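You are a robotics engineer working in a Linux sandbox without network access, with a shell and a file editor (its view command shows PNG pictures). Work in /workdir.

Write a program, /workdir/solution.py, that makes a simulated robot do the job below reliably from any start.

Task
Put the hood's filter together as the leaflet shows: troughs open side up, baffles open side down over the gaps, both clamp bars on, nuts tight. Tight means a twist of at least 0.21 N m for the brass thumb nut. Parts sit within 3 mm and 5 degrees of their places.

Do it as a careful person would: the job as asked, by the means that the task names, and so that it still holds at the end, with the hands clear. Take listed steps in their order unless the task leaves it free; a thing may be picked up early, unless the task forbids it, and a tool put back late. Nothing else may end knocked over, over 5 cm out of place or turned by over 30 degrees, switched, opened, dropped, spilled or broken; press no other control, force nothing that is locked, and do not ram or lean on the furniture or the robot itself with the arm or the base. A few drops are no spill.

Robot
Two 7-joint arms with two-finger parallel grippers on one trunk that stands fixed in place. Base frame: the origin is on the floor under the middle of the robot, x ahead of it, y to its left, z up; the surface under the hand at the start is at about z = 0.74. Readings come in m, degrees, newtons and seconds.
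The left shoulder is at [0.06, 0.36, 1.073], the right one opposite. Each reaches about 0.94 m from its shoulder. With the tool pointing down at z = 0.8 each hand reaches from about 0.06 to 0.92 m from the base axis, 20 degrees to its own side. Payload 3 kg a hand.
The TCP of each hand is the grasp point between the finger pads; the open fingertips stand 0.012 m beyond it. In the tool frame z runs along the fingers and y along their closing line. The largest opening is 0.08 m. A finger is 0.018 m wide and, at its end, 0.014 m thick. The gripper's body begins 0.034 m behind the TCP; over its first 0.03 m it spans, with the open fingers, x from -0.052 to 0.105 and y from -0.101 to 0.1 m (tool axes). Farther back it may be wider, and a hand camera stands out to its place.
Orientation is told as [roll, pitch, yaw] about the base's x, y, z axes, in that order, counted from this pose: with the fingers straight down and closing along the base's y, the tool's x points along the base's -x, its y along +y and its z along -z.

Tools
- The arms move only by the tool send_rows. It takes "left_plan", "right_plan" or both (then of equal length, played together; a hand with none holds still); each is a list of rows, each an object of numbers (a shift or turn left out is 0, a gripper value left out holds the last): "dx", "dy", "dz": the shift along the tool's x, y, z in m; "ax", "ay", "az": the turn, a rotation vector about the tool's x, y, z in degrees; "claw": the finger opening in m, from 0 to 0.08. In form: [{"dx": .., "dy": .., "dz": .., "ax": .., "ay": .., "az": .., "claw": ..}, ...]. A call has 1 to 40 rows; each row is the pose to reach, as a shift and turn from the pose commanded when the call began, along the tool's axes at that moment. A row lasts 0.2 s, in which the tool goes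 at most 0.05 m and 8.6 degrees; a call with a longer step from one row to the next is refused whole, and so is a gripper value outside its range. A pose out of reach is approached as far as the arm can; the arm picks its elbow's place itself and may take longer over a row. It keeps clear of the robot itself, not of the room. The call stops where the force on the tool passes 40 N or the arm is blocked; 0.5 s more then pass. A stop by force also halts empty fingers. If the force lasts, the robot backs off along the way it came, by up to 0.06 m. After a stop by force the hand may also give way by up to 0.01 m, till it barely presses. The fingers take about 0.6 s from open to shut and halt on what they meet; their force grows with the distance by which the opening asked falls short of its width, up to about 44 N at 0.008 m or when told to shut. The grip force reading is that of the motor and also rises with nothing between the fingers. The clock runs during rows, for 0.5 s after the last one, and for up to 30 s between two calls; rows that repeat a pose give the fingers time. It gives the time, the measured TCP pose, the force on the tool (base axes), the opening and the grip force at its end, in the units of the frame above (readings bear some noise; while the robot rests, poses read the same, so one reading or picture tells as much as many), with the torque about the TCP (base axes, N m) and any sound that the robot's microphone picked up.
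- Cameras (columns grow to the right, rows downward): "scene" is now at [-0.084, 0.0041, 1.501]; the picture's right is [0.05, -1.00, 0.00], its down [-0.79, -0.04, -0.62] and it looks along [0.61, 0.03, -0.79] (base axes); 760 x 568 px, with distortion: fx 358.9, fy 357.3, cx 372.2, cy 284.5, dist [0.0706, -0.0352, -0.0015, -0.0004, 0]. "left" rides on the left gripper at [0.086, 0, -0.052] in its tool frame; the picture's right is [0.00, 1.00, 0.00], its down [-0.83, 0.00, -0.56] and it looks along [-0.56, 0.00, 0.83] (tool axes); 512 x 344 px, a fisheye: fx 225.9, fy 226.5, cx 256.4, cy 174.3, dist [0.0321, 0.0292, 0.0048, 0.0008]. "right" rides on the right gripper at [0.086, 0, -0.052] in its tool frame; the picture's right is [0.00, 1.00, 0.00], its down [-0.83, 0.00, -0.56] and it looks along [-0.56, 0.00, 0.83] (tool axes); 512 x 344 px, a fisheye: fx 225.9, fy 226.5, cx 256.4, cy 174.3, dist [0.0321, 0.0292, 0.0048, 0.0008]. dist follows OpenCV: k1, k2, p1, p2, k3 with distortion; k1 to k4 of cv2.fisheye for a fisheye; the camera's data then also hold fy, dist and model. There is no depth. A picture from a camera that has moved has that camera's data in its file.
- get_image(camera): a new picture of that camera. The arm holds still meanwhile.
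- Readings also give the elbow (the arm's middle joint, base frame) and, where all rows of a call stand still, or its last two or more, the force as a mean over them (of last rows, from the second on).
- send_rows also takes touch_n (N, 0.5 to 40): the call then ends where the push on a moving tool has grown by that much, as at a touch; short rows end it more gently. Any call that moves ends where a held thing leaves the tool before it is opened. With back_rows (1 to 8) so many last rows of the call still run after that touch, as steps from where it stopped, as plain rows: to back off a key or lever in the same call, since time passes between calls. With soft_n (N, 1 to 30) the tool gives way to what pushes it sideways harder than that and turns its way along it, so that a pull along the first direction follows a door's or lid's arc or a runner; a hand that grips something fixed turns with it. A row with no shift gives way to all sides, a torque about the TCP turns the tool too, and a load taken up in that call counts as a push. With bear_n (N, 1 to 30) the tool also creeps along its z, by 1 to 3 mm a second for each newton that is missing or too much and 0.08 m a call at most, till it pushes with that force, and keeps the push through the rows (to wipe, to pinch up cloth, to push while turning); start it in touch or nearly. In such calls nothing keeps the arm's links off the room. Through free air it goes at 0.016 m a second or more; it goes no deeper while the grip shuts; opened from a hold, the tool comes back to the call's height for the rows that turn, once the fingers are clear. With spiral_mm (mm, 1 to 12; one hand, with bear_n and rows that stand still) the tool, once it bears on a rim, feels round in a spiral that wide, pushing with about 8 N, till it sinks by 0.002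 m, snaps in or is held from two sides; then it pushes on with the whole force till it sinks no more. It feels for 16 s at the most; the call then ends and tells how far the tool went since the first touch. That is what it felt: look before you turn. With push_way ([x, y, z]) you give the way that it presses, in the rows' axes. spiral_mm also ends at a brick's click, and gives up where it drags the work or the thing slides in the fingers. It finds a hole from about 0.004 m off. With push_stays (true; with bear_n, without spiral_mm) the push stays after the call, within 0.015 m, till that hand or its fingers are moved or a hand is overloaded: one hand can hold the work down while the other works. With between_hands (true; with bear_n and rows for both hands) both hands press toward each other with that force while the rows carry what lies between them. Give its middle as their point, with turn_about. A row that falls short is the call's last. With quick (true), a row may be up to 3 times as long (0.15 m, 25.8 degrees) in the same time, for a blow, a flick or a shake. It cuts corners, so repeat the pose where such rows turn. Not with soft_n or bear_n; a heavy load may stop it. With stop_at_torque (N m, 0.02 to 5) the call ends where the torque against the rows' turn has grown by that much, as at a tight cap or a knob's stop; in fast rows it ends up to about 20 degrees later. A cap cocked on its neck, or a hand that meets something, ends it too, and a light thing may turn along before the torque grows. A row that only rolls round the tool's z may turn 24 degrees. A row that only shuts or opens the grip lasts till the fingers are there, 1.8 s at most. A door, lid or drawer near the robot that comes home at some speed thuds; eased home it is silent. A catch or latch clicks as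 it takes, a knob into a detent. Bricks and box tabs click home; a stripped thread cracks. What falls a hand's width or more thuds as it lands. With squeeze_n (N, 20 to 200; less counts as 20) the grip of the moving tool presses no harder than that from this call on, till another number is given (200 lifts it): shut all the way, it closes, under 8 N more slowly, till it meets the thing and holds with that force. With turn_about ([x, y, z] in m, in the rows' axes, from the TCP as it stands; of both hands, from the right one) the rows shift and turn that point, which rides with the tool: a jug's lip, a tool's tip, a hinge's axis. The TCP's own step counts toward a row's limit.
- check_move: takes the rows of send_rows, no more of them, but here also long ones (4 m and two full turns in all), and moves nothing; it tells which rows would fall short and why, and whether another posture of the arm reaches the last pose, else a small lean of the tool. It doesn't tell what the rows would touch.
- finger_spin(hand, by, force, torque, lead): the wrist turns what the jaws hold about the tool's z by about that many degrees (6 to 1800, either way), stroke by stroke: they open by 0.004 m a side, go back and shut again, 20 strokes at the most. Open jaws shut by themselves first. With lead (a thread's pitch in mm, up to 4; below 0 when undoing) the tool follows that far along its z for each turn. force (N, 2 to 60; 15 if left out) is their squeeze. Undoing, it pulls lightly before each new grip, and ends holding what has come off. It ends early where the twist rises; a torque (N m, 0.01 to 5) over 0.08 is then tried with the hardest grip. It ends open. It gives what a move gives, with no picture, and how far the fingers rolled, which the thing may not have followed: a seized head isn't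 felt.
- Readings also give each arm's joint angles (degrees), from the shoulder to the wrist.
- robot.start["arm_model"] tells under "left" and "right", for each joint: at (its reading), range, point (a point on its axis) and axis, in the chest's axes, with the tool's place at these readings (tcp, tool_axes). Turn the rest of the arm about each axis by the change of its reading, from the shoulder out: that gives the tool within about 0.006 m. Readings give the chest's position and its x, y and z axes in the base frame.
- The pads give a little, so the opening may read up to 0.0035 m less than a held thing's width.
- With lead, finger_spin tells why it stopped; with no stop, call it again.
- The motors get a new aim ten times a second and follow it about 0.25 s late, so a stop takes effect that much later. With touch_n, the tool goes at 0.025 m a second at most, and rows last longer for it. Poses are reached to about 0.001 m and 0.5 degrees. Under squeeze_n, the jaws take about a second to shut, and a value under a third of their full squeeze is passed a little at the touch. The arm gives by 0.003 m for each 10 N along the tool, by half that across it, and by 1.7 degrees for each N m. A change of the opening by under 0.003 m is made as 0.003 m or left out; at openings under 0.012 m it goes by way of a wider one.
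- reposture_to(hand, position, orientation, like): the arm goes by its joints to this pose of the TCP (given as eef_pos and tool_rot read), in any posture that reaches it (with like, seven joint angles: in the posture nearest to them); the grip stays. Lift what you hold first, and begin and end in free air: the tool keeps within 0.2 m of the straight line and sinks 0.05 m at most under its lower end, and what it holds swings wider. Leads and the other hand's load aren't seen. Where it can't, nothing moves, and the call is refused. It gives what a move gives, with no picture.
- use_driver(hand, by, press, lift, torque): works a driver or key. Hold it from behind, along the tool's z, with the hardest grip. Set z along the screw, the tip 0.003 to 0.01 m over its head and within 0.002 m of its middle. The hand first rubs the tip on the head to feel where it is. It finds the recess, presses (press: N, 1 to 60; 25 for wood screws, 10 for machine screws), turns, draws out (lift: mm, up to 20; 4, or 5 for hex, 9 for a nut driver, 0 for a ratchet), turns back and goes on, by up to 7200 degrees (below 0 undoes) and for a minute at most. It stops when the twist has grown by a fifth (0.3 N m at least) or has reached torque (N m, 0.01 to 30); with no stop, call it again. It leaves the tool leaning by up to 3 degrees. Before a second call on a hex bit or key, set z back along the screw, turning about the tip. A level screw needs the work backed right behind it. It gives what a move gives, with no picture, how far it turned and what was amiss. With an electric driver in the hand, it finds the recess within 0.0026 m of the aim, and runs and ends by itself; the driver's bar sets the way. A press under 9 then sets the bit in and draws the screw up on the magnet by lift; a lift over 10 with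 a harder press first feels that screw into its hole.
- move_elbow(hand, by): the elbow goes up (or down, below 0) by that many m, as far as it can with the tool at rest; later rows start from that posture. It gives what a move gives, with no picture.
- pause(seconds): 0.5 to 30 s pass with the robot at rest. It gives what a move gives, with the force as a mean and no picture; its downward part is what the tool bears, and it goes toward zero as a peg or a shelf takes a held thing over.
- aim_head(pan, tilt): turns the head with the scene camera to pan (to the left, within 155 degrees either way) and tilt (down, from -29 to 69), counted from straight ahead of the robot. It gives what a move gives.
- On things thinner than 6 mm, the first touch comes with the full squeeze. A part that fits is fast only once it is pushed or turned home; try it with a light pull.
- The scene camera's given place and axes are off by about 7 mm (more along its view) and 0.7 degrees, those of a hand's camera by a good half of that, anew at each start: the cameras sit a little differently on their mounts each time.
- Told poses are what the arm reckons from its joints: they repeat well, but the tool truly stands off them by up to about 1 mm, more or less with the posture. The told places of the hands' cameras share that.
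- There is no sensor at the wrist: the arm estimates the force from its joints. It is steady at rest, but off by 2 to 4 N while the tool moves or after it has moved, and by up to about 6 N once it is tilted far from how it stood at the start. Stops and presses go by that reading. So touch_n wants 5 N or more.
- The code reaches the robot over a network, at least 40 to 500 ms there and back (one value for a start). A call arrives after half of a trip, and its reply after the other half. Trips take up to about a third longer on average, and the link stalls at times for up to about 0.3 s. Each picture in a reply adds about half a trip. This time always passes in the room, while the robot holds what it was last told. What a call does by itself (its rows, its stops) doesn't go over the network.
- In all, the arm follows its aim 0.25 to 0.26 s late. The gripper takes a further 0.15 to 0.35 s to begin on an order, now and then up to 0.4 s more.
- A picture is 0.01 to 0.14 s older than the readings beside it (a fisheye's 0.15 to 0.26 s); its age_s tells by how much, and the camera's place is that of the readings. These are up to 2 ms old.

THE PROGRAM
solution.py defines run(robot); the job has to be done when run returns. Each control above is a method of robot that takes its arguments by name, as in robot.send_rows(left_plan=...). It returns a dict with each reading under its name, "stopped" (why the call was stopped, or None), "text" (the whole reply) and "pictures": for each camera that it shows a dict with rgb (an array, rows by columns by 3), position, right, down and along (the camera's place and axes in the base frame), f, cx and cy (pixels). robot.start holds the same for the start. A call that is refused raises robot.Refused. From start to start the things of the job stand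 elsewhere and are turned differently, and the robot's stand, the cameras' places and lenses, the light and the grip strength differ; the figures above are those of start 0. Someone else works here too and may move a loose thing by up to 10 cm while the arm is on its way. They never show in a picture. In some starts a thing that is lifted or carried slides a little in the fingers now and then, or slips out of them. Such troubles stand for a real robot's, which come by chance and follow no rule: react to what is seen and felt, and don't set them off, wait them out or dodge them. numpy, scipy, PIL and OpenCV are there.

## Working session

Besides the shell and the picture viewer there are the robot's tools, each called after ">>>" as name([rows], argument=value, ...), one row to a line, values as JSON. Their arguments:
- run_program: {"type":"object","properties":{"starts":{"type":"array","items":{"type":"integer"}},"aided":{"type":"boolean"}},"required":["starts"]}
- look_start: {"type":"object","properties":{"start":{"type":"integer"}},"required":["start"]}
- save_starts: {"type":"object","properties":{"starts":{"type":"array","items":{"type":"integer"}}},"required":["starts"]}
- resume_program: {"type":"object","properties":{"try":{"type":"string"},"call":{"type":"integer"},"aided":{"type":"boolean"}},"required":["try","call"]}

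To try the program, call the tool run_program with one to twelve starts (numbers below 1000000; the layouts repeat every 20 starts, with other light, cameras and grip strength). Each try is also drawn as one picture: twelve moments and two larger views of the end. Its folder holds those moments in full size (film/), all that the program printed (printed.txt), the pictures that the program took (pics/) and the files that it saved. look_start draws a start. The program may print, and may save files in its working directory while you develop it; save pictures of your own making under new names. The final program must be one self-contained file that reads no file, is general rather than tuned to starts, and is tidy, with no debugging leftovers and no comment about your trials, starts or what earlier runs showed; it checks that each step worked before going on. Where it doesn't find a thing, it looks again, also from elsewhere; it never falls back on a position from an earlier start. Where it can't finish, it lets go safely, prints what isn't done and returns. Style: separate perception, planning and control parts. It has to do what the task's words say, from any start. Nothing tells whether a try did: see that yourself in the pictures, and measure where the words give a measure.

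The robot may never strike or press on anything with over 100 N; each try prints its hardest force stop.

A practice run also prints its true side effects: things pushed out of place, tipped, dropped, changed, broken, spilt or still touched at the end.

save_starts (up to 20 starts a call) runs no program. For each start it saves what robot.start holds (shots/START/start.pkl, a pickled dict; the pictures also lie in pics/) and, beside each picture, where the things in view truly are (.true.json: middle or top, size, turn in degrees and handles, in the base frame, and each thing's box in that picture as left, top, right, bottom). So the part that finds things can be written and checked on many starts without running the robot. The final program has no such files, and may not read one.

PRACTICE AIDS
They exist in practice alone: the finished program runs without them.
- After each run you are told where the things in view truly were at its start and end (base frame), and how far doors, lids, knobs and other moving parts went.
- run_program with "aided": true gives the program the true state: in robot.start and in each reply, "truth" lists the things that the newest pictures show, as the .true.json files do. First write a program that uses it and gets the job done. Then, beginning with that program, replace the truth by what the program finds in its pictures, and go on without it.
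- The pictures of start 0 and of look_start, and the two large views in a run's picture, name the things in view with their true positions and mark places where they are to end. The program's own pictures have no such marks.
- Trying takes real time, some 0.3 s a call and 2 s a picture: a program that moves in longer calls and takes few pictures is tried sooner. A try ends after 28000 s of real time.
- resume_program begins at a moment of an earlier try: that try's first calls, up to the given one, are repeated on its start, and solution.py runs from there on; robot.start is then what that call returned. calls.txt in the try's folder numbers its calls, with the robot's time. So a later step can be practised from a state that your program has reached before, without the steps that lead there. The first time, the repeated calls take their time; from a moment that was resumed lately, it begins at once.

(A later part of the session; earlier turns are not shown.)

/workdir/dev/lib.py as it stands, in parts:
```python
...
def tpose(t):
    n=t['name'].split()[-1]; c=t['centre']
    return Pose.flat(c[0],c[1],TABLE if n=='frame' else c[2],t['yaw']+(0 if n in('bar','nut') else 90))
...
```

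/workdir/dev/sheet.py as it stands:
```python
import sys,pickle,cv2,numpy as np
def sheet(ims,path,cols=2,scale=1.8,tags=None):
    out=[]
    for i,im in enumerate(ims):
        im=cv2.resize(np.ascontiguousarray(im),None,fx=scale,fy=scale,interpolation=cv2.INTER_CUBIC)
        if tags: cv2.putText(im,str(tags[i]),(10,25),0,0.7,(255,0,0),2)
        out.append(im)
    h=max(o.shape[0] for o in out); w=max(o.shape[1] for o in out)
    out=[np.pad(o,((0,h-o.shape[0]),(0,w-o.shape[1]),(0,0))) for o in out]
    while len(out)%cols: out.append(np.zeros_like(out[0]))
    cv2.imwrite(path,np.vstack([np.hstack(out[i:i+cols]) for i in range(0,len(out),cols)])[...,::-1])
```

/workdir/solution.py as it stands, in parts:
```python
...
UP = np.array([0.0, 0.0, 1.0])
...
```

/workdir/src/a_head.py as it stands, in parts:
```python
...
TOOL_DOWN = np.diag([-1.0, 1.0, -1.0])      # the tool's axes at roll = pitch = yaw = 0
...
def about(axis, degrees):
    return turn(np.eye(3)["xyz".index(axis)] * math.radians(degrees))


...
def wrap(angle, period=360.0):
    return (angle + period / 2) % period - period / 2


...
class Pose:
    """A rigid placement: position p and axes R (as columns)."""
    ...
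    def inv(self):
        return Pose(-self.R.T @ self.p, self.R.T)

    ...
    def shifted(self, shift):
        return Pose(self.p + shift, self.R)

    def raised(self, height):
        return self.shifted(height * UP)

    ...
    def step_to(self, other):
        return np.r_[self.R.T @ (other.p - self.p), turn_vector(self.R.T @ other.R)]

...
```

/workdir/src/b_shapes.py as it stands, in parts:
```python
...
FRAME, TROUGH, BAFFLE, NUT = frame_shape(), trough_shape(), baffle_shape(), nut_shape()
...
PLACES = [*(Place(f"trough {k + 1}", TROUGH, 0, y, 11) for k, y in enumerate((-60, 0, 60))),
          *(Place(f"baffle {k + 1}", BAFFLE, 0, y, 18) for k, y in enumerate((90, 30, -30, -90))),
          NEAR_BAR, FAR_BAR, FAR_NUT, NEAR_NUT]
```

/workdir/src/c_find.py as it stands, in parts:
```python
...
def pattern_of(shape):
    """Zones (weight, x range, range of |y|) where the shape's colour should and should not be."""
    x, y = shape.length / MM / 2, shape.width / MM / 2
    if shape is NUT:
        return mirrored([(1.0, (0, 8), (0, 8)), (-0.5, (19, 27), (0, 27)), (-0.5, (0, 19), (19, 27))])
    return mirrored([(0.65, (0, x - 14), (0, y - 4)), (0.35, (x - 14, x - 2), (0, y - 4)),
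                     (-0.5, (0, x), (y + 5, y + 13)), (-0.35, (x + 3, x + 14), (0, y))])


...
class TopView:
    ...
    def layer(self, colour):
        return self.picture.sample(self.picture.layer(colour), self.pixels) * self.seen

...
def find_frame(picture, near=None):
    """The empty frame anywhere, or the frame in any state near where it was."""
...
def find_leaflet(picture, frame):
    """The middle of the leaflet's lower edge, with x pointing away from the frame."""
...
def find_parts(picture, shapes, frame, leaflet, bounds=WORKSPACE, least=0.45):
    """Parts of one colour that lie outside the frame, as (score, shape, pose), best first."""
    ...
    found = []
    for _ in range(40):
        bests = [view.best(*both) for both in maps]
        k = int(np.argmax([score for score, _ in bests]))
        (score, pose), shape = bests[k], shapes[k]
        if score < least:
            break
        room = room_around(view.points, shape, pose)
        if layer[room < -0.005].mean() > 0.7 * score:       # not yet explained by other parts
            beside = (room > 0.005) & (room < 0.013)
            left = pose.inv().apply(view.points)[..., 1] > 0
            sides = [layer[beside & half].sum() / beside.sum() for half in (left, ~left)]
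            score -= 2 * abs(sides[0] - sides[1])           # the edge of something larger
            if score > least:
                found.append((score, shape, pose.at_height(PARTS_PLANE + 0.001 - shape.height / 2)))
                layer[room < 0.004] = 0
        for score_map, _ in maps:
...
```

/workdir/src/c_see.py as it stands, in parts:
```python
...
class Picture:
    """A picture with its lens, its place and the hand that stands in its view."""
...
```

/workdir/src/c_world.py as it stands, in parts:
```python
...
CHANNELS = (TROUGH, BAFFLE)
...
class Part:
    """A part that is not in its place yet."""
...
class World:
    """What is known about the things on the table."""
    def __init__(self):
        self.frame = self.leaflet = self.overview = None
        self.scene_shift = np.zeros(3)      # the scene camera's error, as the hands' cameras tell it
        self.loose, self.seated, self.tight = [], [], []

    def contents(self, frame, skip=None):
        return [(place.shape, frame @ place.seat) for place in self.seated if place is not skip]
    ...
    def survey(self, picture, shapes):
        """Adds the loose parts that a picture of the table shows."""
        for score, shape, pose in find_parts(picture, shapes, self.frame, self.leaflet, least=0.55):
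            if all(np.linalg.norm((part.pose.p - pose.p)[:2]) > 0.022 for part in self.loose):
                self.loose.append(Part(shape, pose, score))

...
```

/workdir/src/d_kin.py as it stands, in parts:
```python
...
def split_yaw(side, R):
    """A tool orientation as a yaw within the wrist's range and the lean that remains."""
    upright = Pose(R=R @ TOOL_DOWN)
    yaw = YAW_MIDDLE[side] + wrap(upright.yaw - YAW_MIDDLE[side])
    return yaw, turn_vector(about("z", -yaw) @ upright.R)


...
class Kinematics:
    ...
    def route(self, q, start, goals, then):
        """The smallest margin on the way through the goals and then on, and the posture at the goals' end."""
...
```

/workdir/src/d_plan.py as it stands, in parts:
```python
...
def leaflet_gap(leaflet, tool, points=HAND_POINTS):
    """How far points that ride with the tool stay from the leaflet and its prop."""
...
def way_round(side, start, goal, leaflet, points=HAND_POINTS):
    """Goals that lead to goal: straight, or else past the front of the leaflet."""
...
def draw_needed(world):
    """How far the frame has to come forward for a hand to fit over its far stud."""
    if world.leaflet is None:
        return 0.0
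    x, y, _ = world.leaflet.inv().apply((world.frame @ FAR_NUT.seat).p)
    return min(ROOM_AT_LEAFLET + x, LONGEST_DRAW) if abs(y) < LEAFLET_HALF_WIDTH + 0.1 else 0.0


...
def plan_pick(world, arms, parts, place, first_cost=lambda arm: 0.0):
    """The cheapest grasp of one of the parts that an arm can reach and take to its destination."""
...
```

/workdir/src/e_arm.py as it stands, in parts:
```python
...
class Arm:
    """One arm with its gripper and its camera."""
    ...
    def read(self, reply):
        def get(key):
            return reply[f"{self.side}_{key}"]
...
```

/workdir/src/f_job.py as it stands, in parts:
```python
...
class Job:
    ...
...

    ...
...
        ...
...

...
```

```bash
                break
            poses = poses[leg.count:]
        return True

    def grip(self, opening):
        self.send([{"claw": float(opening)}])

    def rest(self):
        self.read(self.robot.pause(seconds=0.5))

    def holds(self, shape):
        return -0.005 < self.width - shape.width < 0.003

    def look(self):
        self.rest()
        data = self.robot.get_image(camera=self.side)["pictures"][self.side]
        return Picture(data, self.mount, self.pose, self.width)
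'''
s=s.replace("        self.mount = Pose()  ","        self.home = tool_pose((0.42, 0.56 * self.sign, 0.98))\n        self.mount = Pose()  ")
open(p,'w').write(s.lstrip('\n').join(['\n\n','']))
E
cat > src/f_job.py <<'E'


# ======================================================================================
# Control: the job
# ======================================================================================

LOW_HOVER = 0.022                           # height of the last look before a part goes in
TORQUE = 0.35                               # N m, with a margin over the 0.21 that counts as tight
THREAD_PITCH = 1.0                          # mm
MOST_TROUBLES = 12                          # for one place


class Trouble(Exception):
    """A step did not work. The job goes on from what can be seen."""


class Job:
    def __init__(self, robot):
        self.robot, self.world = robot, World()
        self.arms = [Arm(robot, "left"), Arm(robot, "right")]
        self.arm = None                     # the arm at work; the other one is parked
        self.held = self.hold = None        # the part in its hand, and its pose in the tool's axes

    # ---- moving about ----

    def use(self, arm):
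        if self.arm is not arm:
            self.park()
        self.arm = arm

    def park(self):
        if self.arm:
            self.rise()
            self.go(self.arm.home)
        self.arm = None

    def rise(self):
        if self.arm.pose.p[2] < TABLE + 0.078:
            self.arm.move(self.arm.pose.at_height(TABLE + 0.09))

    def go(self, goal, then=(), claw=None):
        """Travels to a pose in free air. False if the arm did not get there."""
        arm, points = self.arm, HAND_POINTS
        if self.held:
            half = np.array([self.held.shape.length, self.held.shape.width, self.held.shape.height]) / MM / 2
            points = np.concatenate([points, self.hold.apply(box_points(*zip(-half, half)))])
        arrived = arm.travel(way_round(arm.side, arm.pose, goal, self.world.leaflet, points), then, claw)
        self.check_grip()
        return arrived

    def check_grip(self):
        if self.held and self.arm.stopped:
            self.arm.rest()
        if self.held and not self.arm.holds(self.held.shape):
            raise Trouble(f"the {self.held.shape.name} slipped out of the fingers")

    def look(self):
        picture = self.arm.look()
        self.check_grip()
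        return picture

    def load(self):
        return [(self.held.shape, self.arm.pose @ self.hold)] if self.held else []

    # ---- looking around ----

    def scene_pictures(self):
        """Pictures of the table from the head, turned a little further for each new one."""
        self.park()
        for pan, tilt in ((0, 52), (20, 56), (-20, 56)):
            self.robot.aim_head(pan=pan, tilt=tilt)
            data = self.robot.get_image(camera="scene")["pictures"]["scene"]
            picture = Picture(data)
            picture.camera = picture.camera.shifted(self.world.scene_shift)
            yield picture

    def hand_pictures(self):
        """Pictures of each side of the table from a hand."""
        for arm in self.arms:
            self.use(arm)
            for x, y in ((0.42, 0.32), (0.56, 0.36), (0.45, 0.05)):
                self.go(tool_pose((x, y * arm.sign, 0.97), 0, 15), claw=0.08)
                yield self.look()

    def prepare(self):
        """Finds the frame and the leaflet, and learns how the hands' cameras sit."""
        world = self.world
        for arm in self.arms:
            self.use(arm)
        for picture in chain(self.scene_pictures(), self.hand_pictures()):
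            world.frame = find_frame(picture)
            if world.frame:
                world.leaflet = find_leaflet(picture, world.frame)
                break
        else:
            raise Trouble("the frame is not in sight")
        for arm in reversed(self.arms):
            self.use(arm)
            self.calibrate(arm)

    def calibrate(self, arm):
        world, sightings = self.world, []
        for yaw in (0, -90 * arm.sign, -180 * arm.sign):
            view = tool_pose(world.frame.apply([-0.01, 0, 0.14]), world.frame.yaw + yaw)
            self.go(view.shifted(0.035 * view.R[:, 0]), claw=0.08)
            picture = self.look()
            guess = find_frame(picture, world.frame) or world.frame
            found = fit([picture], FRAME, guess, spread_of(6, 6, 6, 0.6, 0.6, 2))
            if found.support < SURE[FRAME]:
                raise Trouble("the frame is not where it was seen")
            world.frame = Pose.flat(*found.pose.p[:2], TABLE, found.pose.yaw)
            sightings.append((picture, found))
        mount, frame, worst = calibrate(sightings, world.frame)
        if worst > 6:
            raise Trouble("the frame moved between the looks at it")
        arm.mount, world.frame = mount, frame
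        first = sightings[0][0]
        first.camera = first.given @ mount
        world.leaflet = find_leaflet(first, frame) or world.leaflet

    def survey(self, shape, wanted):
        """Looks over the table, from more and more places, till the wanted number of parts shows."""
        world = self.world
        world.loose = [part for part in world.loose if room_around(part.pose.p, FRAME, world.frame) < 0.03]
        for k, picture in enumerate(chain(self.scene_pictures(), self.hand_pictures())):
            seen = find_frame(picture, world.frame)
            if seen and not picture.tool and np.linalg.norm(seen.p - world.frame.p) < 0.05:
                shift = (world.frame.p - seen.p) * (1, 1, 0)
                world.scene_shift, picture.camera = world.scene_shift + shift, picture.camera.shifted(shift)
            if k == 0:
                world.overview = picture
            for shapes in (CHANNELS, (BAR,), (NUT,)):
                world.survey(picture, shapes)
            if len(self.candidates(shape)) >= wanted:
                return

    def candidates(self, shape):
        return [part for part in self.world.loose
                if part.shape is shape or (part.shape in kin_of(shape) and not part.examined)]

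    def see_frame(self, pictures):
        """Adds a picture to the list and finds the frame in it, from higher up if need be."""
        pictures.append(self.look())
        if self.world.track_frame(pictures, self.load()):
            return
        for height in (0.13, 0.2):
            self.rise()
            self.go(tool_pose(self.world.frame.apply([-0.04, 0, height]), self.world.frame.yaw))
            pictures[:] = [self.look()]
            if self.world.track_frame(pictures, self.load()):
                return
        raise Trouble("the frame is not in sight")

    # ---- picking ----

    def pick(self, place):
        """Takes a part for the place and lifts it; gives the plan that it followed."""
        world = self.world
        if not self.candidates(place.shape):
            self.survey(place.shape, 1)
        plan = plan_pick(world, self.arms, self.candidates(place.shape), place,
                         lambda arm: 2.0 * (arm is not self.arm))
        if plan is None:
            world.loose = []
            raise Trouble(f"no {place.shape.name} is in sight and in reach")
        self.use(plan.arm)
        plan = self.approach(plan, place)
        self.take(plan.grasp)
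        return plan

    def approach(self, plan, place):
        """Looks at the part from aside and from above, till the hand stands over its grasp."""
        world, arm, part = self.world, self.arm, plan.grasp.part
        view, pictures, misses = plan.grasp.hover @ Pose((0, 0.035, -0.035)), [], 0
        for _ in range(6):
            self.go(view, [plan.grasp.tool], GRIPS[part.shape].opening)
            pictures = pictures[-1:] + [self.look()]
            if not world.examine(part, pictures):
                del pictures[:-1]
                if not world.examine(part, pictures):
                    misses += 1
                    if misses > 1:
                        break
                    view, pictures = plan.grasp.hover @ Pose((0.05, 0, -0.11)), []
                    continue
            if part.shape is not place.shape:
                raise Trouble(f"what looked like a {place.shape.name} is a {part.shape.name}")
            plan = plan_pick(world, self.arms, [part], place, lambda other: 10.0 * (other is not arm))
            if plan is None or plan.arm is not arm:
                raise Trouble(f"the {part.shape.name} is not in good reach of the {arm.side} hand")
            view = plan.grasp.hover
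            if len(pictures) == 2 and arm.near(view, 0.015, 15):
                self.go(view, [plan.grasp.tool])
                return plan
        world.loose.remove(part)
        raise Trouble(f"the {part.shape.name} is not where it was seen")

    def take(self, grasp):
        arm, part = self.arm, grasp.part
        part.failures.append((arm.side, grasp.tool))
        if arm.move(grasp.tool.backed(0.028), claw=GRIPS[part.shape].opening):
            arm.move(grasp.tool, touch_n=8)
        if arm.stopped and not arm.near(grasp.tool, 0.005, 3):
            arm.move(grasp.tool, touch_n=10)
        if not arm.near(grasp.tool, 0.005, 3):
            raise Trouble(f"the fingers do not get down beside the {part.shape.name}")
        arm.grip(0.0)
        picture = arm.look()
        hold = arm.pose.inv() @ grasp.tool @ grasp.hold
        hold = arm.holds(part.shape) and locate_held([picture], part.shape, hold, self.world.assembly())
        if not hold:
            arm.grip(GRIPS[part.shape].opening)
            raise Trouble(f"the fingers did not shut on the {part.shape.name} as planned")
        part.failures.pop()
        self.held, self.hold, part.home = part, hold, part.home or part.pose
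        self.world.loose.remove(part)
        arm.move(arm.pose.raised(0.012), arm.pose.raised(HOVER))
        self.check_grip()

    # ---- placing ----

    def let_go(self, opening):
        """Opens the fingers and draws back; gives the part and the pose in which it was left."""
        part, pose = self.held, self.arm.pose @ self.hold
        self.held = None
        self.arm.grip(opening)
        self.arm.move(self.arm.pose.backed(0.02), self.arm.pose.backed(0.02).raised(HOVER - 0.02))
        return part, pose

    def keep_track_of(self, part, pose):
        part.pose, part.examined = pose, True
        self.world.loose.append(part)

    def set_down(self, tool):
        """Lays the held part on the board."""
        self.go(tool.raised(HOVER), [tool])
        self.arm.move(tool.raised(0.02))
        self.arm.move(tool.raised(-0.016), touch_n=6)
        part, pose = self.let_go(GRIPS[self.held.shape].opening)
        self.keep_track_of(part, Pose.flat(*pose.p[:2], BOARD + part.shape.height / 2, pose.yaw))

    def aim(self, place, tool, pictures):
        """Looks at the held part and its place together; gives the tool pose that seats it."""
        self.see_frame(pictures)
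        hold = locate_held(pictures, place.shape, self.hold, self.world.assembly())
        if hold is None:
            raise Trouble(f"the {place.shape.name} does not show in the fingers as it should")
        self.hold = hold
        tools = seat_tools(self.arm.side, self.world.seat_of(place, pictures, self.load()), hold)
        tool = max(tools, key=lambda each: each.R[:, 0] @ tool.R[:, 0])
        if angle_between(tool.R[:, 2], -UP) > 14:
            raise Trouble(f"the {place.shape.name} has turned in the fingers")
        return tool

    def insert(self, place, tool):
        """Brings the held part over its place and lowers it till it sits."""
        arm = self.arm
        self.go(tool.raised(HOVER), [tool])
        pictures = []
        tool = self.aim(place, tool, pictures)
        for nudge in ((0, 0), (0, 0), (1, 0), (-1, 0), (0, 1), (0, -1)):
            for _ in range(4):
                if not arm.near(tool.raised(arm.pose.p[2] - tool.p[2]), 0.006, 3):
                    self.rise()
                    self.go(tool.raised(HOVER), [tool])
                arm.move(tool.raised(LOW_HOVER))
                del pictures[1:]
                tool = self.aim(place, tool, pictures)
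                if arm.near(tool.raised(LOW_HOVER), 0.004, 2.5):
                    break
            else:
                raise Trouble(f"the {place.shape.name} does not stay over its place")
            if self.lower(place, tool @ Pose((nudge[0] * MM, nudge[1] * MM, 0))):
                return
            arm.move(arm.pose.at_height(tool.p[2] + LOW_HOVER))
        raise Trouble(f"the {place.name} does not go into its place")

    def lower(self, place, tool):
        """Feels the held part down. True if it came to rest at the height of its seat."""
        arm = self.arm
        arm.move(tool.raised(LOW_HOVER - 0.003))
        for push in (6, 9):
            arm.move(tool.raised(-0.005), touch_n=push)
            self.check_grip()
            if arm.pose.p[2] - tool.p[2] < 0.0035:
                break
        else:
            return False
        if place.shape is NUT:
            arm.send([{"dz": 0.0}] * 2, bear_n=8, spiral_mm=2.5)
            self.check_grip()
        return True

    def confirm(self, place, drop=0.0):
        """Whether pictures from one or two sides show the part in its place; also its fitted pose."""
        pictures = []
        for _ in range(2):
            self.see_frame(pictures)
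            found, right = self.world.misfit(place, pictures, drop)
            if right:
                break
            self.go(self.arm.pose @ Pose((0.01, 0.035, -0.01)))
        return right, found.pose

    def fill(self, place):
        plan = self.pick(place)
        if plan.grasp.lean is not None:
            return self.set_down(plan.destination)
        self.insert(place, plan.destination)
        part, _ = self.let_go(GRIPS[place.shape].release)
        right, pose = self.confirm(place)
        if not right:
            self.keep_track_of(part, pose)
            raise Trouble(f"the {place.name} does not sit right")
        self.world.seated.append(place)

    # ---- making room and tightening ----

    def stand_over(self, place, drop=0.0):
        """Brings the open hand over a seated part; gives the tool pose that grasps it."""
        arm, grip, pictures = self.arm, GRIPS[place.shape], []
        hold = Pose((0, 0, grip.rise), TOOL_DOWN).inv()
        for _ in range(4):
            seat = self.world.seat_of(place, pictures) if pictures else self.world.frame @ place.seat
            tool = seat_tools(arm.side, seat.raised(-drop), hold)[0]
            if pictures and arm.near(tool.raised(0.045), 0.008, 4):
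                return tool_pose(tool.p, split_yaw(arm.side, tool.R)[0])
            self.go(tool.raised(0.045), [tool], grip.opening)
            pictures = []
            self.see_frame(pictures)
        raise Trouble(f"the hand does not get over the {place.name}")

    def reach_down(self, tool):
        self.arm.move(tool.raised(0.025))
        self.arm.move(tool, touch_n=8)
        if not self.arm.near(tool, 0.003, 3):
            self.arm.move(tool, touch_n=10)
        if not self.arm.near(tool, 0.003, 3):
            raise Trouble("the fingers met something on the way down")

    def make_room(self):
        """Draws the frame away from the leaflet, by its near bar."""
        self.use(self.arm or self.arms[0])
        self.reach_down(self.stand_over(NEAR_BAR))
        arm, shift = self.arm, -draw_needed(self.world) * self.world.leaflet.R[:, 0]
        arm.grip(0.0)
        if arm.holds(BAR):
            arm.move(arm.pose.shifted(shift), touch_n=25)
            self.world.frame = self.world.frame.shifted(shift)
        arm.grip(GRIPS[BAR].release)
        self.rise()
        self.see_frame([])

    def tighten(self, place):
        """Runs a nut down its stud in a few goes, looking at it before each."""
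        self.use(self.arm or self.arms[0])
        arm, drop, stopped = self.arm, 0.0, False
        for turns in (1, 3, 4, 2, 2, 2, 0):
            tool = self.stand_over(place, drop)
            right, pose = self.confirm(place, drop)
            drop = float(np.clip((self.world.frame @ place.seat).p[2] - pose.p[2], 0, NUT_RUN))
            if not right and not self.confirm(place, drop)[0]:
                self.world.seated.remove(place)
                self.keep_track_of(Part(NUT, pose), pose)
                raise Trouble(f"the {place.name} is not on its stud")
            if stopped and drop > NUT_RUN - 0.002:
                return self.world.tight.append(place)
            if turns:
                self.reach_down(tool.at_height(pose.p[2] + GRIPS[NUT].rise))
                top = arm.pose.p[2]
                arm.read(self.robot.finger_spin(hand=arm.side, by=360 * turns, force=20, torque=TORQUE,
                                                lead=THREAD_PITCH))
                stopped = "torque asked" in arm.reply["text"]
                drop = min(drop + top - arm.pose.p[2], NUT_RUN)
                arm.grip(GRIPS[NUT].release)
                self.rise()
        raise Trouble(f"the {place.name} does not come tight")

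    # ---- the whole job ----

    def recover(self):
        """Frees the hand after a step that did not work."""
        if self.held and self.arm.holds(self.held.shape):
            self.rise()
            try:
                self.set_down(seat_tools(self.arm.side, self.held.home, self.hold)[0])
            except Trouble:
                pass
        if self.held:
            pose = self.arm.pose @ self.hold
            self.keep_track_of(self.held, Pose.flat(*pose.p[:2], PARTS_PLANE, pose.yaw))
            self.held = None
        if self.arm:
            self.rise()

    def insist(self, step, done):
        """Repeats a step till it is done. False if it keeps going wrong."""
        for _ in range(MOST_TROUBLES):
            if done():
                break
            try:
                step()
            except Trouble as trouble:
                print(f"Trying again: {trouble}.")
                self.recover()
        return done()

    def advance(self, place):
        """The next step towards having the place done."""
        world = self.world
        if place in world.seated:
            return self.tighten(place)
        if place in (FAR_BAR, FAR_NUT) and draw_needed(world) > 0.008 and self.draws < 2:
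            self.draws += 1
            self.make_room()
        self.fill(place)

    def finished(self, place):
        return place in (self.world.tight if place.shape is NUT else self.world.seated)

    def run(self):
        self.draws, self.ready = 0, False

        def start():
            self.prepare()
            self.survey(TROUGH, 7)
            self.ready = True

        if self.insist(start, lambda: self.ready):
            for place in PLACES:
                if place is FAR_NUT:
                    self.survey(NUT, 2)
                if not self.insist(lambda: self.advance(place), lambda: self.finished(place)):
                    break
        self.park()
        missing = [place.name for place in PLACES if not self.finished(place)]
        print("Not done: " + ", ".join(missing) + "." if missing else "The filter is assembled.")


def run(robot):
    Job(robot).run()
E
sed -i 's/^from collections import namedtuple/from collections import namedtuple\nfrom itertools import chain/' src/a_head.py
python dev/t11.py | tr '\n' ' ' | sed 's/ \([0-9]* frame\)/\n\1/g; s/ miss \[\]//g; s/ bad \[\]//g; s/   */ /g' | cut -c1-420
```

```text
0 frame [-5. -8.] 1 leaf [-94. 1.] 0 trough min 0.97 bad [('tr', np.float64(0.83), [0.64, -0.34]), ('tr', np.float64(0.51), [0.91, 0.5])] miss [('baffle', [0.652, -0.33])] bar min 0.88 nut min 0.74 3.6
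1 frame [-10. 6.] 0 leaf [-97. 0.] 0 trough min 0.68 bad [('tr', np.float64(0.58), [0.88, 0.43]), ('tr', np.float64(0.45), [0.92, -0.43]), ('ba', np.float64(0.43), [0.23, -0.53])] bar min 0.84 nut min 0.84 3.5
2 frame [-8. 2.] 1 trough min 0.93 bad [('tr', np.float64(0.95), [0.71, -0.23]), ('tr', np.float64(0.58), [0.22, -0.55]), ('tr', np.float64(0.44), [0.92, 0.61])] miss [('baffle', [0.718, -0.235])] bar min 0.86 nut min 0.78 3.6
3 frame [11. -3.] 0 trough min 0.87 bad [('tr', np.float64(0.38), [0.24, 0.64]), ('tr', np.float64(0.37), [0.91, -0.29]), ('tr', np.float64(0.35), [0.22, 0.51])] bar min 0.81 nut min 0.85 miss [('nut', [0.398, 0.28])] 3.5
4 frame [ 5. -3.] 0 trough min 0.92 bad [('tr', np.float64(0.56), [0.87, -0.44]), ('tr', np.float64(0.53), [0.92, -0.35]), ('tr', np.float64(0.47), [0.92, -0.48])] bar min 0.76 nut min 0.67 3.8
5 frame [ 1. -28.] 2 leaf [-86. 4.] 1 trough min 0.8 bad [('tr', np.float64(0.4), [0.23, 0.63])] bar min 0.79 nut min 0.73 bad [('nu', np.float64(0.36), [0.35, 0.57]), ('nu', np.float64(0.36), [0.35, 0.63]), ('nu', np.float64(0.35), [0.35, 0.53])] 4.0
6 frame [-10. 1.] 0 trough min 0.9 bad [('tr', np.float64(0.93), [0.69, -0.25]), ('tr', np.float64(0.56), [0.77, 0.6]), ('tr', np.float64(0.52), [0.22, -0.55])] miss [('baffle', [0.714, -0.266])] bar min 0.81 nut min 0.55 4.0
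7 frame [-5. 21.] 1 leaf [-95. 2.] -1 trough min 0.95 bad [('ba', np.float64(0.31), [0.22, 0.6])] bar min 0.81 nut min 0.77 3.9
8 frame [33. -2.] 2 leaf [-77. -10.] 1 trough min 0.9 bad [('tr', np.float64(0.47), [0.19, 0.24]), ('tr', np.float64(0.38), [0.22, 0.6]), ('tr', np.float64(0.37), [0.19, 0.13])] bar min 0.82 nut min 0.73 bad [('nu', np.float64(0.31), [0.33, 0.31])] 3.9
9 frame [-19. 11.] -1 leaf [-98. 11.] 0 trough min 0.96 bad [('tr', np.float64(0.46), [0.87, -0.24]), ('tr', np.float64(0.39), [0.86, -0.27]), ('tr', np.float64(0.35), [0.86, -0.19])] bar min 0.83 nut min 0.74 3.1
10 frame [-0. 2.] 1 leaf [-93. 4.] 1 trough min 0.96 bad [('tr', np.float64(0.43), [0.22, -0.55]), ('tr', np.float64(0.4), [0.23, 0.63]), ('tr', np.float64(0.33), [0.92, 0.55])] bar min 0.88 nut min 0.31 3.7
11 frame [-2. -4.] 0 trough min 0.96 bad [('tr', np.float64(0.84), [0.69, -0.34]), ('tr', np.float64(0.54), [0.87, -0.54]), ('tr', np.float64(0.34), [0.92, 0.59])] miss [('baffle', [0.698, -0.333])] bar min 0.84 nut min 0.65 3.9
12 frame [-10. -1.] 0 leaf [-99. 0.] 0 trough min 0.86 bad [('tr', np.float64(0.74), [0.87, -0.54]), ('tr', np.float64(0.71), [0.66, -0.38]), ('tr', np.float64(0.61), [0.92, -0.38])] miss [('baffle', [0.68, -0.394])] bar min 0.75 nut min 0.72 3.8
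13 frame [-16. -13.] -2 leaf [-95. -5.] -1 trough min 0.96 bad [('tr', np.float64(0.62), [0.55, -0.31]), ('tr', np.float64(0.51), [0.87, 0.47]), ('ba', np.float64(0.45), [0.86, 0.38])] miss [('baffle', [0.58, -0.314])] bar min 0.87 nut min 0.66 2.7
14 frame [ -1. -28.] 0 leaf [-95. 2.] 0 trough min 0.94 bad [('tr', np.float64(0.61), [0.72, 0.48]), ('ba', np.float64(0.39), [0.85, 0.46]), ('ba', np.float64(0.35), [0.84, 0.57])] bar min 0.85 nut min 0.48 2.7
15 frame [8. 1.] -1 leaf [-93. -1.] 1 trough min 0.93 bad [('tr', np.float64(0.36), [0.92, -0.3]), ('ba', np.float64(0.32), [0.25, 0.62]), ('ba', np.float64(0.31), [0.23, 0.61])] bar min 0.85 nut min 0.83 2.7
16 frame [ 9. -7.] -1 trough min 0.65 bad [('tr', np.float64(0.49), [0.76, 0.42]), ('ba', np.float64(0.41), [0.86, -0.19]), ('tr', np.float64(0.41), [0.87, 0.43])] miss [('baffle', [0.767, -0.283])] bar min 0.9 nut min 0.94 bad [('nu', np.float64(0.37), [0.36, 0.5]), ('nu', np.float64(0.35), [0.36, 0.54]), ('nu', np.float64(0.32), [0.36, 0.42])] 2.9
17 frame [-4. 3.] 0 leaf [-97. 2.] 0 trough min 0.92 bad [('tr', np.float64(0.86), [0.61, -0.22]), ('tr', np.float64(0.35), [0.24, 0.65]), ('tr', np.float64(0.33), [0.24, 0.52])] miss [('baffle', [0.626, -0.237])] bar min 0.84 nut min 0.62 2.7
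18 frame [ 18. -10.] 0 leaf [-95. -5.] 1 trough min 0.91 bad [('tr', np.float64(0.87), [0.68, -0.35]), ('tr', np.float64(0.43), [0.92, 0.3]), ('tr', np.float64(0.42), [0.23, 0.62])] miss [('baffle', [0.667, -0.329])] bar min 0.81 nut min 0.81 3.9
19 frame [3. 2.] -3 leaf [-93. 4.] 0 trough min 0.96 bad [('tr', np.float64(0.91), [0.66, -0.33]), ('tr', np.float64(0.64), [0.89, -0.47]), ('tr', np.float64(0.62), [0.92, -0.34])] miss [('baffle', [0.659, -0.335])] bar min 0.86 nut min 0.74 3.9 
```

```bash
cd /workdir && python - <<'E'
p='src/c_find.py'; s=open(p).read()
s=s.replace("[(1.0, (0, 8), (0, 8)), (-0.5, (19, 27), (0, 27)), (-0.5, (0, 19), (19, 27))]","[(1.0, (0, 7), (0, 7)), (-0.7, (21, 29), (0, 29)), (-0.7, (0, 21), (21, 29))]")
s=s.replace("        if layer[room < -0.005].mean() > 0.7 * score:       # not yet","        if layer[room < -0.006].mean() > 0.6 * score:       # not yet")
open(p,'w').write(s)
p='src/c_world.py'; s=open(p).read()
s=s.replace('''        self.loose, self.seated, self.tight = [], [], []
''','''        self.loose, self.seated, self.tight = [], [], []
        self.blanks = []                    # things that a close look showed to be no parts
''')
s=s.replace('''        for score, shape, pose in find_parts(picture, shapes, self.frame, self.leaflet, least=0.55):
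            if all(np.linalg.norm((part.pose.p - pose.p)[:2]) > 0.022 for part in self.loose):
''','''        least = 0.55 if shapes is CHANNELS else 0.42
        for score, shape, pose in find_parts(picture, shapes, self.frame, self.leaflet, least=least):
            known = self.loose + [part for part in self.blanks if part.shape in shapes and score < 0.8]
            if all(np.linalg.norm((part.pose.p - pose.p)[:2]) > 0.022 for part in known):
''')
open(p,'w').write(s)
p='src/f_job.py'; s=open(p).read()
s=s.replace('''        world.loose.remove(part)
        raise Trouble(f"the {part.shape.name} is not where it was seen")''','''        world.loose.remove(part)
        world.blanks += [part] * (not part.examined)
        raise Trouble(f"the {part.shape.name} is not where it was seen")''')
open(p,'w').write(s)
E
cat > dev/t14.py <<'E'
from lib import *
class R: pass
import io
for s in [int(a) for a in sys.argv[1:]] or range(20):
    st=pickle.load(open(f'shots/{s}/start.pkl','rb')); T=json.load(open(f'shots/{s}/pics/000_scene.true.json'))['things']
    r=R(); r.start=st; arms=[Arm(r,'left'),Arm(r,'right')]; W=World(); t0=time.time()
    p=Picture(st['pictures']['scene']); F=find_frame(p); L=find_leaflet(p,F); W.frame=tpose([t for t in T if t['name']=='filter frame'][0]); W.leaflet=L.shifted(W.frame.p-F.p); W.overview=p
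    def goto(a,goal,then=()):
        m,a.joints=a.kinematics.route(a.joints,a.pose,way_round(a.side,a.pose,goal,W.leaflet),then); a.pose=goal; return m
    o=f'{s} draw {draw_needed(W)*1000:.0f} home'+''.join(f' {goto(a,a.home):.0f}' for a in arms)
    for t in T:
        n=t['name'].split()[-1]; sh={'trough':TROUGH,'baffle':BAFFLE,'bar':BAR,'nut':NUT}.get(n)
        if sh:
            q=tpose(t)
            if n=='nut' and t['tilt']>10: q=Pose(q.p,about('z',180)@about('y',t['tilt']))
            W.loose.append(Part(sh,q)); W.loose[-1].examined=True
    for pl in PLACES:
        for _ in range(3):
            P=plan_pick(W,arms,[x for x in W.loose if x.shape is pl.shape],pl)
            if P is None: o+=' NONE'; break
            a=P.arm; g=P.grasp; m1=goto(a,g.hover,[g.tool]); m2=goto(a,P.destination.raised(HOVER),[P.destination]); gap=leaflet_gap(W.leaflet,g.tool)
            o+=f' |{pl.shape.name[:3]} {a.side[0]} {split_yaw(a.side,g.tool.R)[0]:.0f}>{split_yaw(a.side,P.destination.R)[0]:.0f}'+(f' m{m1:.0f},{m2:.0f}' if min(m1,m2)<6 else '')+(f' c{g.cost:.0f}' if g.cost else '')+(f' gap{gap*1000:.0f}' if gap<.02 else '')
            if g.lean is None: W.loose.remove(g.part); break
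            o+=f' lean{g.lean:.0f}'; g.part.pose=Pose(P.destination.p*(1,1,0)+.759*UP)
    print(o,f'{time.time()-t0:.0f}s')
E
python dev/t14.py
```

```text
0 draw 4 home 23 23 |tro l -88>5 |tro l -86>5 |tro l -96>5 |baf r 38>5 |baf r 91>5 |baf r 90>5 |baf r 92>5 |bar l -85>-85 |bar l -85>-85 |nut l -60>5 m6,7 |nut l -30>5 2s
1 draw 5 home 23 23 |tro l -92>0 |tro l -83>0 |tro l 24>0 |baf r 95>0 |baf r 94>0 |baf r 94>0 |baf r 103>0 |bar r 88>90 |bar l -92>-90 |nut l 0>-180 |nut l -60>0 2s
2 draw -19 home 23 19 |tro l -87>-7 |tro l -85>-7 |tro l -89>-7 |baf r -9>-7 m24,4 c11 |baf r 98>-7 |baf r 88>-7 |baf r 70>-7 m4,10 |bar l -90>-97 |bar l -90>-97 |nut l -60>-7 |nut l -30>-7 m5,10 5s
3 draw -3 home 23 23 |tro l -92>3 c6 |tro l -90>3 c6 |tro l -88>3 c11 |baf r 89>3 m23,3 c6 |baf r 100>3 |baf r 88>3 |baf r 91>3 |bar r 87>93 |bar l -93>-87 |nut l 0>0 c26 lean38 |nut l -30>3 |nut l -180>0 c45 lean-18 |nut l -30>3 4s
4 draw 15 home 20 21 |tro l -9>0 |tro l -91>0 |tro l -98>0 |baf r 94>0 |baf r 85>0 |baf r 93>0 |baf r 83>0 |bar l -90>-90 |bar l -90>90 m37,2 |nut l -30>-180 m12,5 |nut l -30>0 2s
5 draw 10 home 23 23 |tro l -94>-2 |tro l -96>-2 |tro l -92>-2 |baf r 54>-2 m21,5 c11 |baf r 94>-2 |baf r 93>-2 |baf r 94>-2 |bar l -90>-92 |bar l -90>-92 |nut l 0>-2 |nut l -120>-2 5s
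6 draw 6 home 22 20 |tro l -87>3 |tro l -60>3 |tro l -94>3 |baf r 88>3 |baf r -46>3 |baf r 87>3 |baf r 94>3 |bar r 87>93 |bar l -93>-87 |nut l -60>3 m12,5 |nut l -30>3 2s
7 draw -4 home 23 23 |tro l -17>-178 m3,2 |tro l -92>2 |tro l -97>2 |baf r 90>2 |baf r 108>2 |baf r 92>2 |baf r -92>2 m2,6 |bar l -88>-88 |bar l -88>-88 m13,6 |nut l -60>2 |nut r 30>182 m4,6 4s
8 draw -27 home 22 22 |tro l -91>-5 |tro l -93>-5 |tro l -89>-5 |baf r 90>-5 |baf r 89>-5 |baf r 107>-5 |baf r 113>-5 |bar r 89>85 |bar r 89>85 |nut l -30>-5 |nut l -120>-5 2s
9 draw -24 home 23 19 |tro l -65>4 |tro l -92>4 |tro l -90>4 |baf r 87>4 |baf r 88>4 |baf r 86>4 |baf r 85>4 |bar r 90>94 |bar r 90>94 |nut l -30>4 |nut r 60>4 4s
10 draw 10 home 23 23 |tro l -63>2 m9,3 |tro l -92>2 |tro l -95>2 |baf r 102>2 |baf r 94>2 |baf r 101>2 |baf r -96>2 m3,7 c11 |bar l -88>-88 |bar l -88>-88 |nut r 30>2 |nut l 0>-70 m3,11 c27 lean38 |nut l -60>2 4s
11 draw -18 home 23 22 |tro l -60>-3 |tro l -90>-3 |tro l 24>-3 |baf r 28>-3 |baf r 90>-3 |baf r 88>-3 |baf r 90>-3 |bar r 92>87 |bar r 92>87 |nut l -30>-3 |nut l -120>-3 2s
12 draw -0 home 23 22 |tro l -92>-3 |tro l -86>-3 |tro l -90>-3 |baf r 90>-3 |baf r 89>-3 |baf r 85>-3 |baf r 102>-3 |bar l -86>-93 |bar l -86>-93 |nut l 30>-3 |nut l -150>-3 3s
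13 draw -21 home 20 23 |tro l -89>-7 |tro l -87>-7 |tro l -76>-7 |baf r 94>-7 |baf r 93>-7 |baf r 95>-7 |baf r -88>-7 m3,6 c6 |bar l -91>-97 |bar l -91>-97 |nut r 30>-7 m5,9 |nut l -60>-60 c28 lean26 |nut r 30>-7 9s
14 draw 7 home 18 23 |tro l -92>0 |tro l -88>0 |tro l -91>0 c6 |baf r 79>180 |baf r 90>0 |baf r 95>0 |baf r 88>0 m3,7 |bar r 90>90 |bar r 90>90 |nut l -30>-30 c28 lean26 |nut l -30>0 |nut r 180>0 c27 lean-18 |nut l -30>0 6s
15 draw -8 home 23 22 |tro l -88>1 |tro l -92>1 |tro l -101>1 |baf r 91>1 |baf r 90>1 |baf r 89>1 |baf r 88>1 |bar l -90>-89 |bar l -90>-89 |nut l -60>1 |nut l -30>1 2s
16 draw 31 home 20 21 |tro l -22>4 |tro l -90>4 |tro l -92>4 |baf r 29>4 |baf r 90>4 |baf r 89>4 |baf r 88>4 |bar r 87>94 |bar l -93>-86 |nut l 30>4 |nut l -120>4 3s
17 draw 14 home 23 24 |tro l -93>-3 |tro l -115>-3 |tro l -100>-3 |baf r 90>-3 |baf r 89>-3 |baf r -49>-3 |baf r -91>-3 m3,10 c6 |bar l -90>-93 |bar l -90>-93 |nut r 30>-3 |nut l 0>0 c25 lean38 |nut l -30>-3 3s
18 draw 10 home 23 23 |tro l -90>0 |tro l -88>0 |tro l -92>0 |baf r 5>0 |baf r 90>0 |baf r 89>0 |baf r 88>0 |bar r 89>90 |bar r 89>90 |nut l -30>0 |nut l -30>0 m4,7 2s
19 draw 6 home 20 23 |tro l -90>3 |tro l -88>3 |tro l -92>3 |baf r 90>3 |baf r 94>3 m3,3 |baf r -44>3 |baf r 101>3 |bar r 87>93 |bar l -93>-87 |nut l -60>3 m4,11 |nut l -30>3 m3,7 2s
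```

```bash
cd /workdir && cat > dev/hooks.py <<'E'


# ---------------- development hooks ----------------
import pickle, traceback, builtins, time
LOG = open('log.txt', 'w'); NOW = {'t': 0, 'n': 0, 'truth': [], 'pic': 0}
def note(*a): print(f"[{NOW['n']} {NOW['t']:.0f}s]", *a, file=LOG, flush=True)
def print(*a, **k):
    if 'file' not in k: note('>>>>', *a); a = (f"[{NOW['n']} {NOW['t']:.0f}s]",) + a
    builtins.print(*a, **k)
def pf(pose):
    e = Rotation.from_matrix(pose.R).as_euler('xyz', degrees=True)
    return f'({pose.p[0]*1000:.1f},{pose.p[1]*1000:.1f},{pose.p[2]*1000:.1f}|{e[0]:.1f},{e[1]:.1f},{e[2]:.1f})'
def sf(step): return '(' + ','.join(f'{v:.1f}' for v in step * [1000, 1000, 1000, 57.3, 57.3, 57.3]) + ')'
def tf(pose): return pf(Pose(pose.p, pose.R @ TOOL_DOWN))
def true_of(name, pose):
    c = [t for t in NOW['truth'] if t['name'].split()[-1] == name]
    if not c: return ''
    t = min(c, key=lambda t: np.linalg.norm(t['centre'] - pose.p))
    d = (pose.p - t['centre']) * 1000
    return f" err {d[0]:.1f},{d[1]:.1f},{d[2] + 21 * (name == 'frame'):.1f} yaw {wrap(pose.yaw - t['yaw'], 90):.1f} ttilt {t['tilt']} tz {t['centre'][2]}"
class Recorder:
    def __init__(self, robot):
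        self.r, self.start, self.Refused = robot, robot.start, robot.Refused
        self.f = open('rec.pkl', 'wb'); pickle.dump(robot.start, self.f); NOW['truth'] = robot.start.get('truth', [])
    def __getattr__(self, name):
        def call(**k):
            NOW['n'] += 1
            try: r = getattr(self.r, name)(**k)
            except self.Refused as e:
                note('REFUSED', name, str(e)[:200]); pickle.dump((name, k, 'refused'), self.f); raise
            pickle.dump((name, k, r), self.f); self.f.flush()
            NOW['t'] = r.get('t', NOW['t'])
            if name == 'get_image': NOW['truth'] = r.get('truth', [])
            said = [l for l in r.get('text', '').split('\n') if any(w in l.lower() for w in ('sound', 'heard', 'spiral', 'rolled', 'strokes', 'stopped', 'short', 'felt', 'first touch'))]
            if said or name in ('reposture_to', 'finger_spin'): note('  ', name, ' / '.join(said)[:330])
            return r
        return call
def spy(owner, name, say):
    old = getattr(owner, name) if not isinstance(owner, dict) else owner[name]
    def new(*a, **k):
        r = old(*a, **k); s = say(r, *a, **k)
        if s: note(name, s)
        return r
    setattr(owner, name, new) if not isinstance(owner, dict) else owner.__setitem__(name, new)
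G = globals(); LAST = []
spy(G, 'fit', lambda r, *a, **k: LAST.append(r) or LAST.__delitem__(slice(0, -3)))
sup = lambda n: ' sup ' + ','.join(f'{f.support:.2f}/{f.count}' for f in LAST[-n:])
spy(G, 'locate_part', lambda r, P, s, *a: f'{s.name} n{len(P)} {pf(r.pose)} sup {r.support:.2f}/{r.count}' + true_of(s.name, r.pose))
spy(G, 'locate_held', lambda r, P, s, h, *a: f'{s.name} ' + (tf(r) + true_of(s.name, P[-1].tool @ r) if r else 'NONE') + sup(2))
spy(G, 'calibrate', lambda r, S, g: f'mount {pf(r[0])} frame {pf(r[1])} worst {r[2]:.1f} sup {[round(float(f.support), 2) for _, f in S]}' + true_of('frame', r[1]))
spy(G, 'find_leaflet', lambda r, p, f: pf(f.inv() @ r) if r else 'NONE')
spy(G, 'plan_pick', lambda r, *a: f'{r.arm.side} {r.grasp.part.shape.name} {tf(r.grasp.tool)} cost {r.grasp.cost:.0f} lean {r.grasp.lean} to {tf(r.destination)}' if r else 'NONE')
spy(World, 'track_frame', lambda r, w, P, *a: f'{r} n{len(P)} {pf(w.frame)}' + sup(1) + true_of('frame', w.frame))
spy(World, 'seat_of', lambda r, w, pl, *a: pl.shape is NUT and sf((w.frame @ pl.seat).step_to(r)) + sup(1))
spy(World, 'misfit', lambda r, w, pl, P, drop=0: f'{pl.name} {r[1]} {sf((w.frame @ pl.seat).step_to(r[0].pose))} drop {drop*1000:.1f}' + sup(1) + true_of(pl.shape.name, r[0].pose))
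spy(World, 'survey', lambda r, w, p, s: s[0] is NUT and ' '.join(f'{x.shape.name[:3]}{x.score:.2f}({x.pose.p[0]:.2f},{x.pose.p[1]:.2f})' for x in w.loose) + f' shift {(w.scene_shift*1000).round()}')
spy(Job, 'lower', lambda r, j, pl, tool: f'{pl.name} {r} rest {sf(tool.step_to(j.arm.pose))} w {j.arm.width} F {j.arm.reply[j.arm.side+"_ft_force"]}')
spy(Arm, 'grip', lambda r, a, o: f'{o} -> {a.width} at {tf(a.pose)}')
spy(Arm, 'move', lambda r, a, *g, **k: not r and f'fell short {sf(g[-1].step_to(a.pose))} {k} q {np.degrees(a.joints).round().tolist()}')
def run(robot):
    try: Job(Recorder(robot)).run()
    except Exception:
        note(traceback.format_exc()); raise
E
cat > dev/build.sh <<'E'
#!/bin/bash
cd /workdir
cat src/a_head.py src/b_shapes.py src/c_see.py src/c_find.py src/c_world.py src/d_kin.py src/d_plan.py src/e_arm.py src/f_job.py | python -c "
import sys,re
s=sys.stdin.read(); s=re.sub(r'\n+(# ={20,}\n# [A-Z])',r'\n\n\n\1',s); sys.stdout.write(s)" > solution.py
if [ "$1" != final ]; then cat dev/hooks.py >> solution.py; [ -n "$1" ] && cat "$1" >> solution.py; fi
python -m py_compile solution.py && wc -l solution.py
E
chmod +x dev/build.sh
cat > dev/short.py <<'E'
PLACES[:] = PLACES[:4]
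E
dev/build.sh dev/short.py
```

```text
1697 solution.py
```

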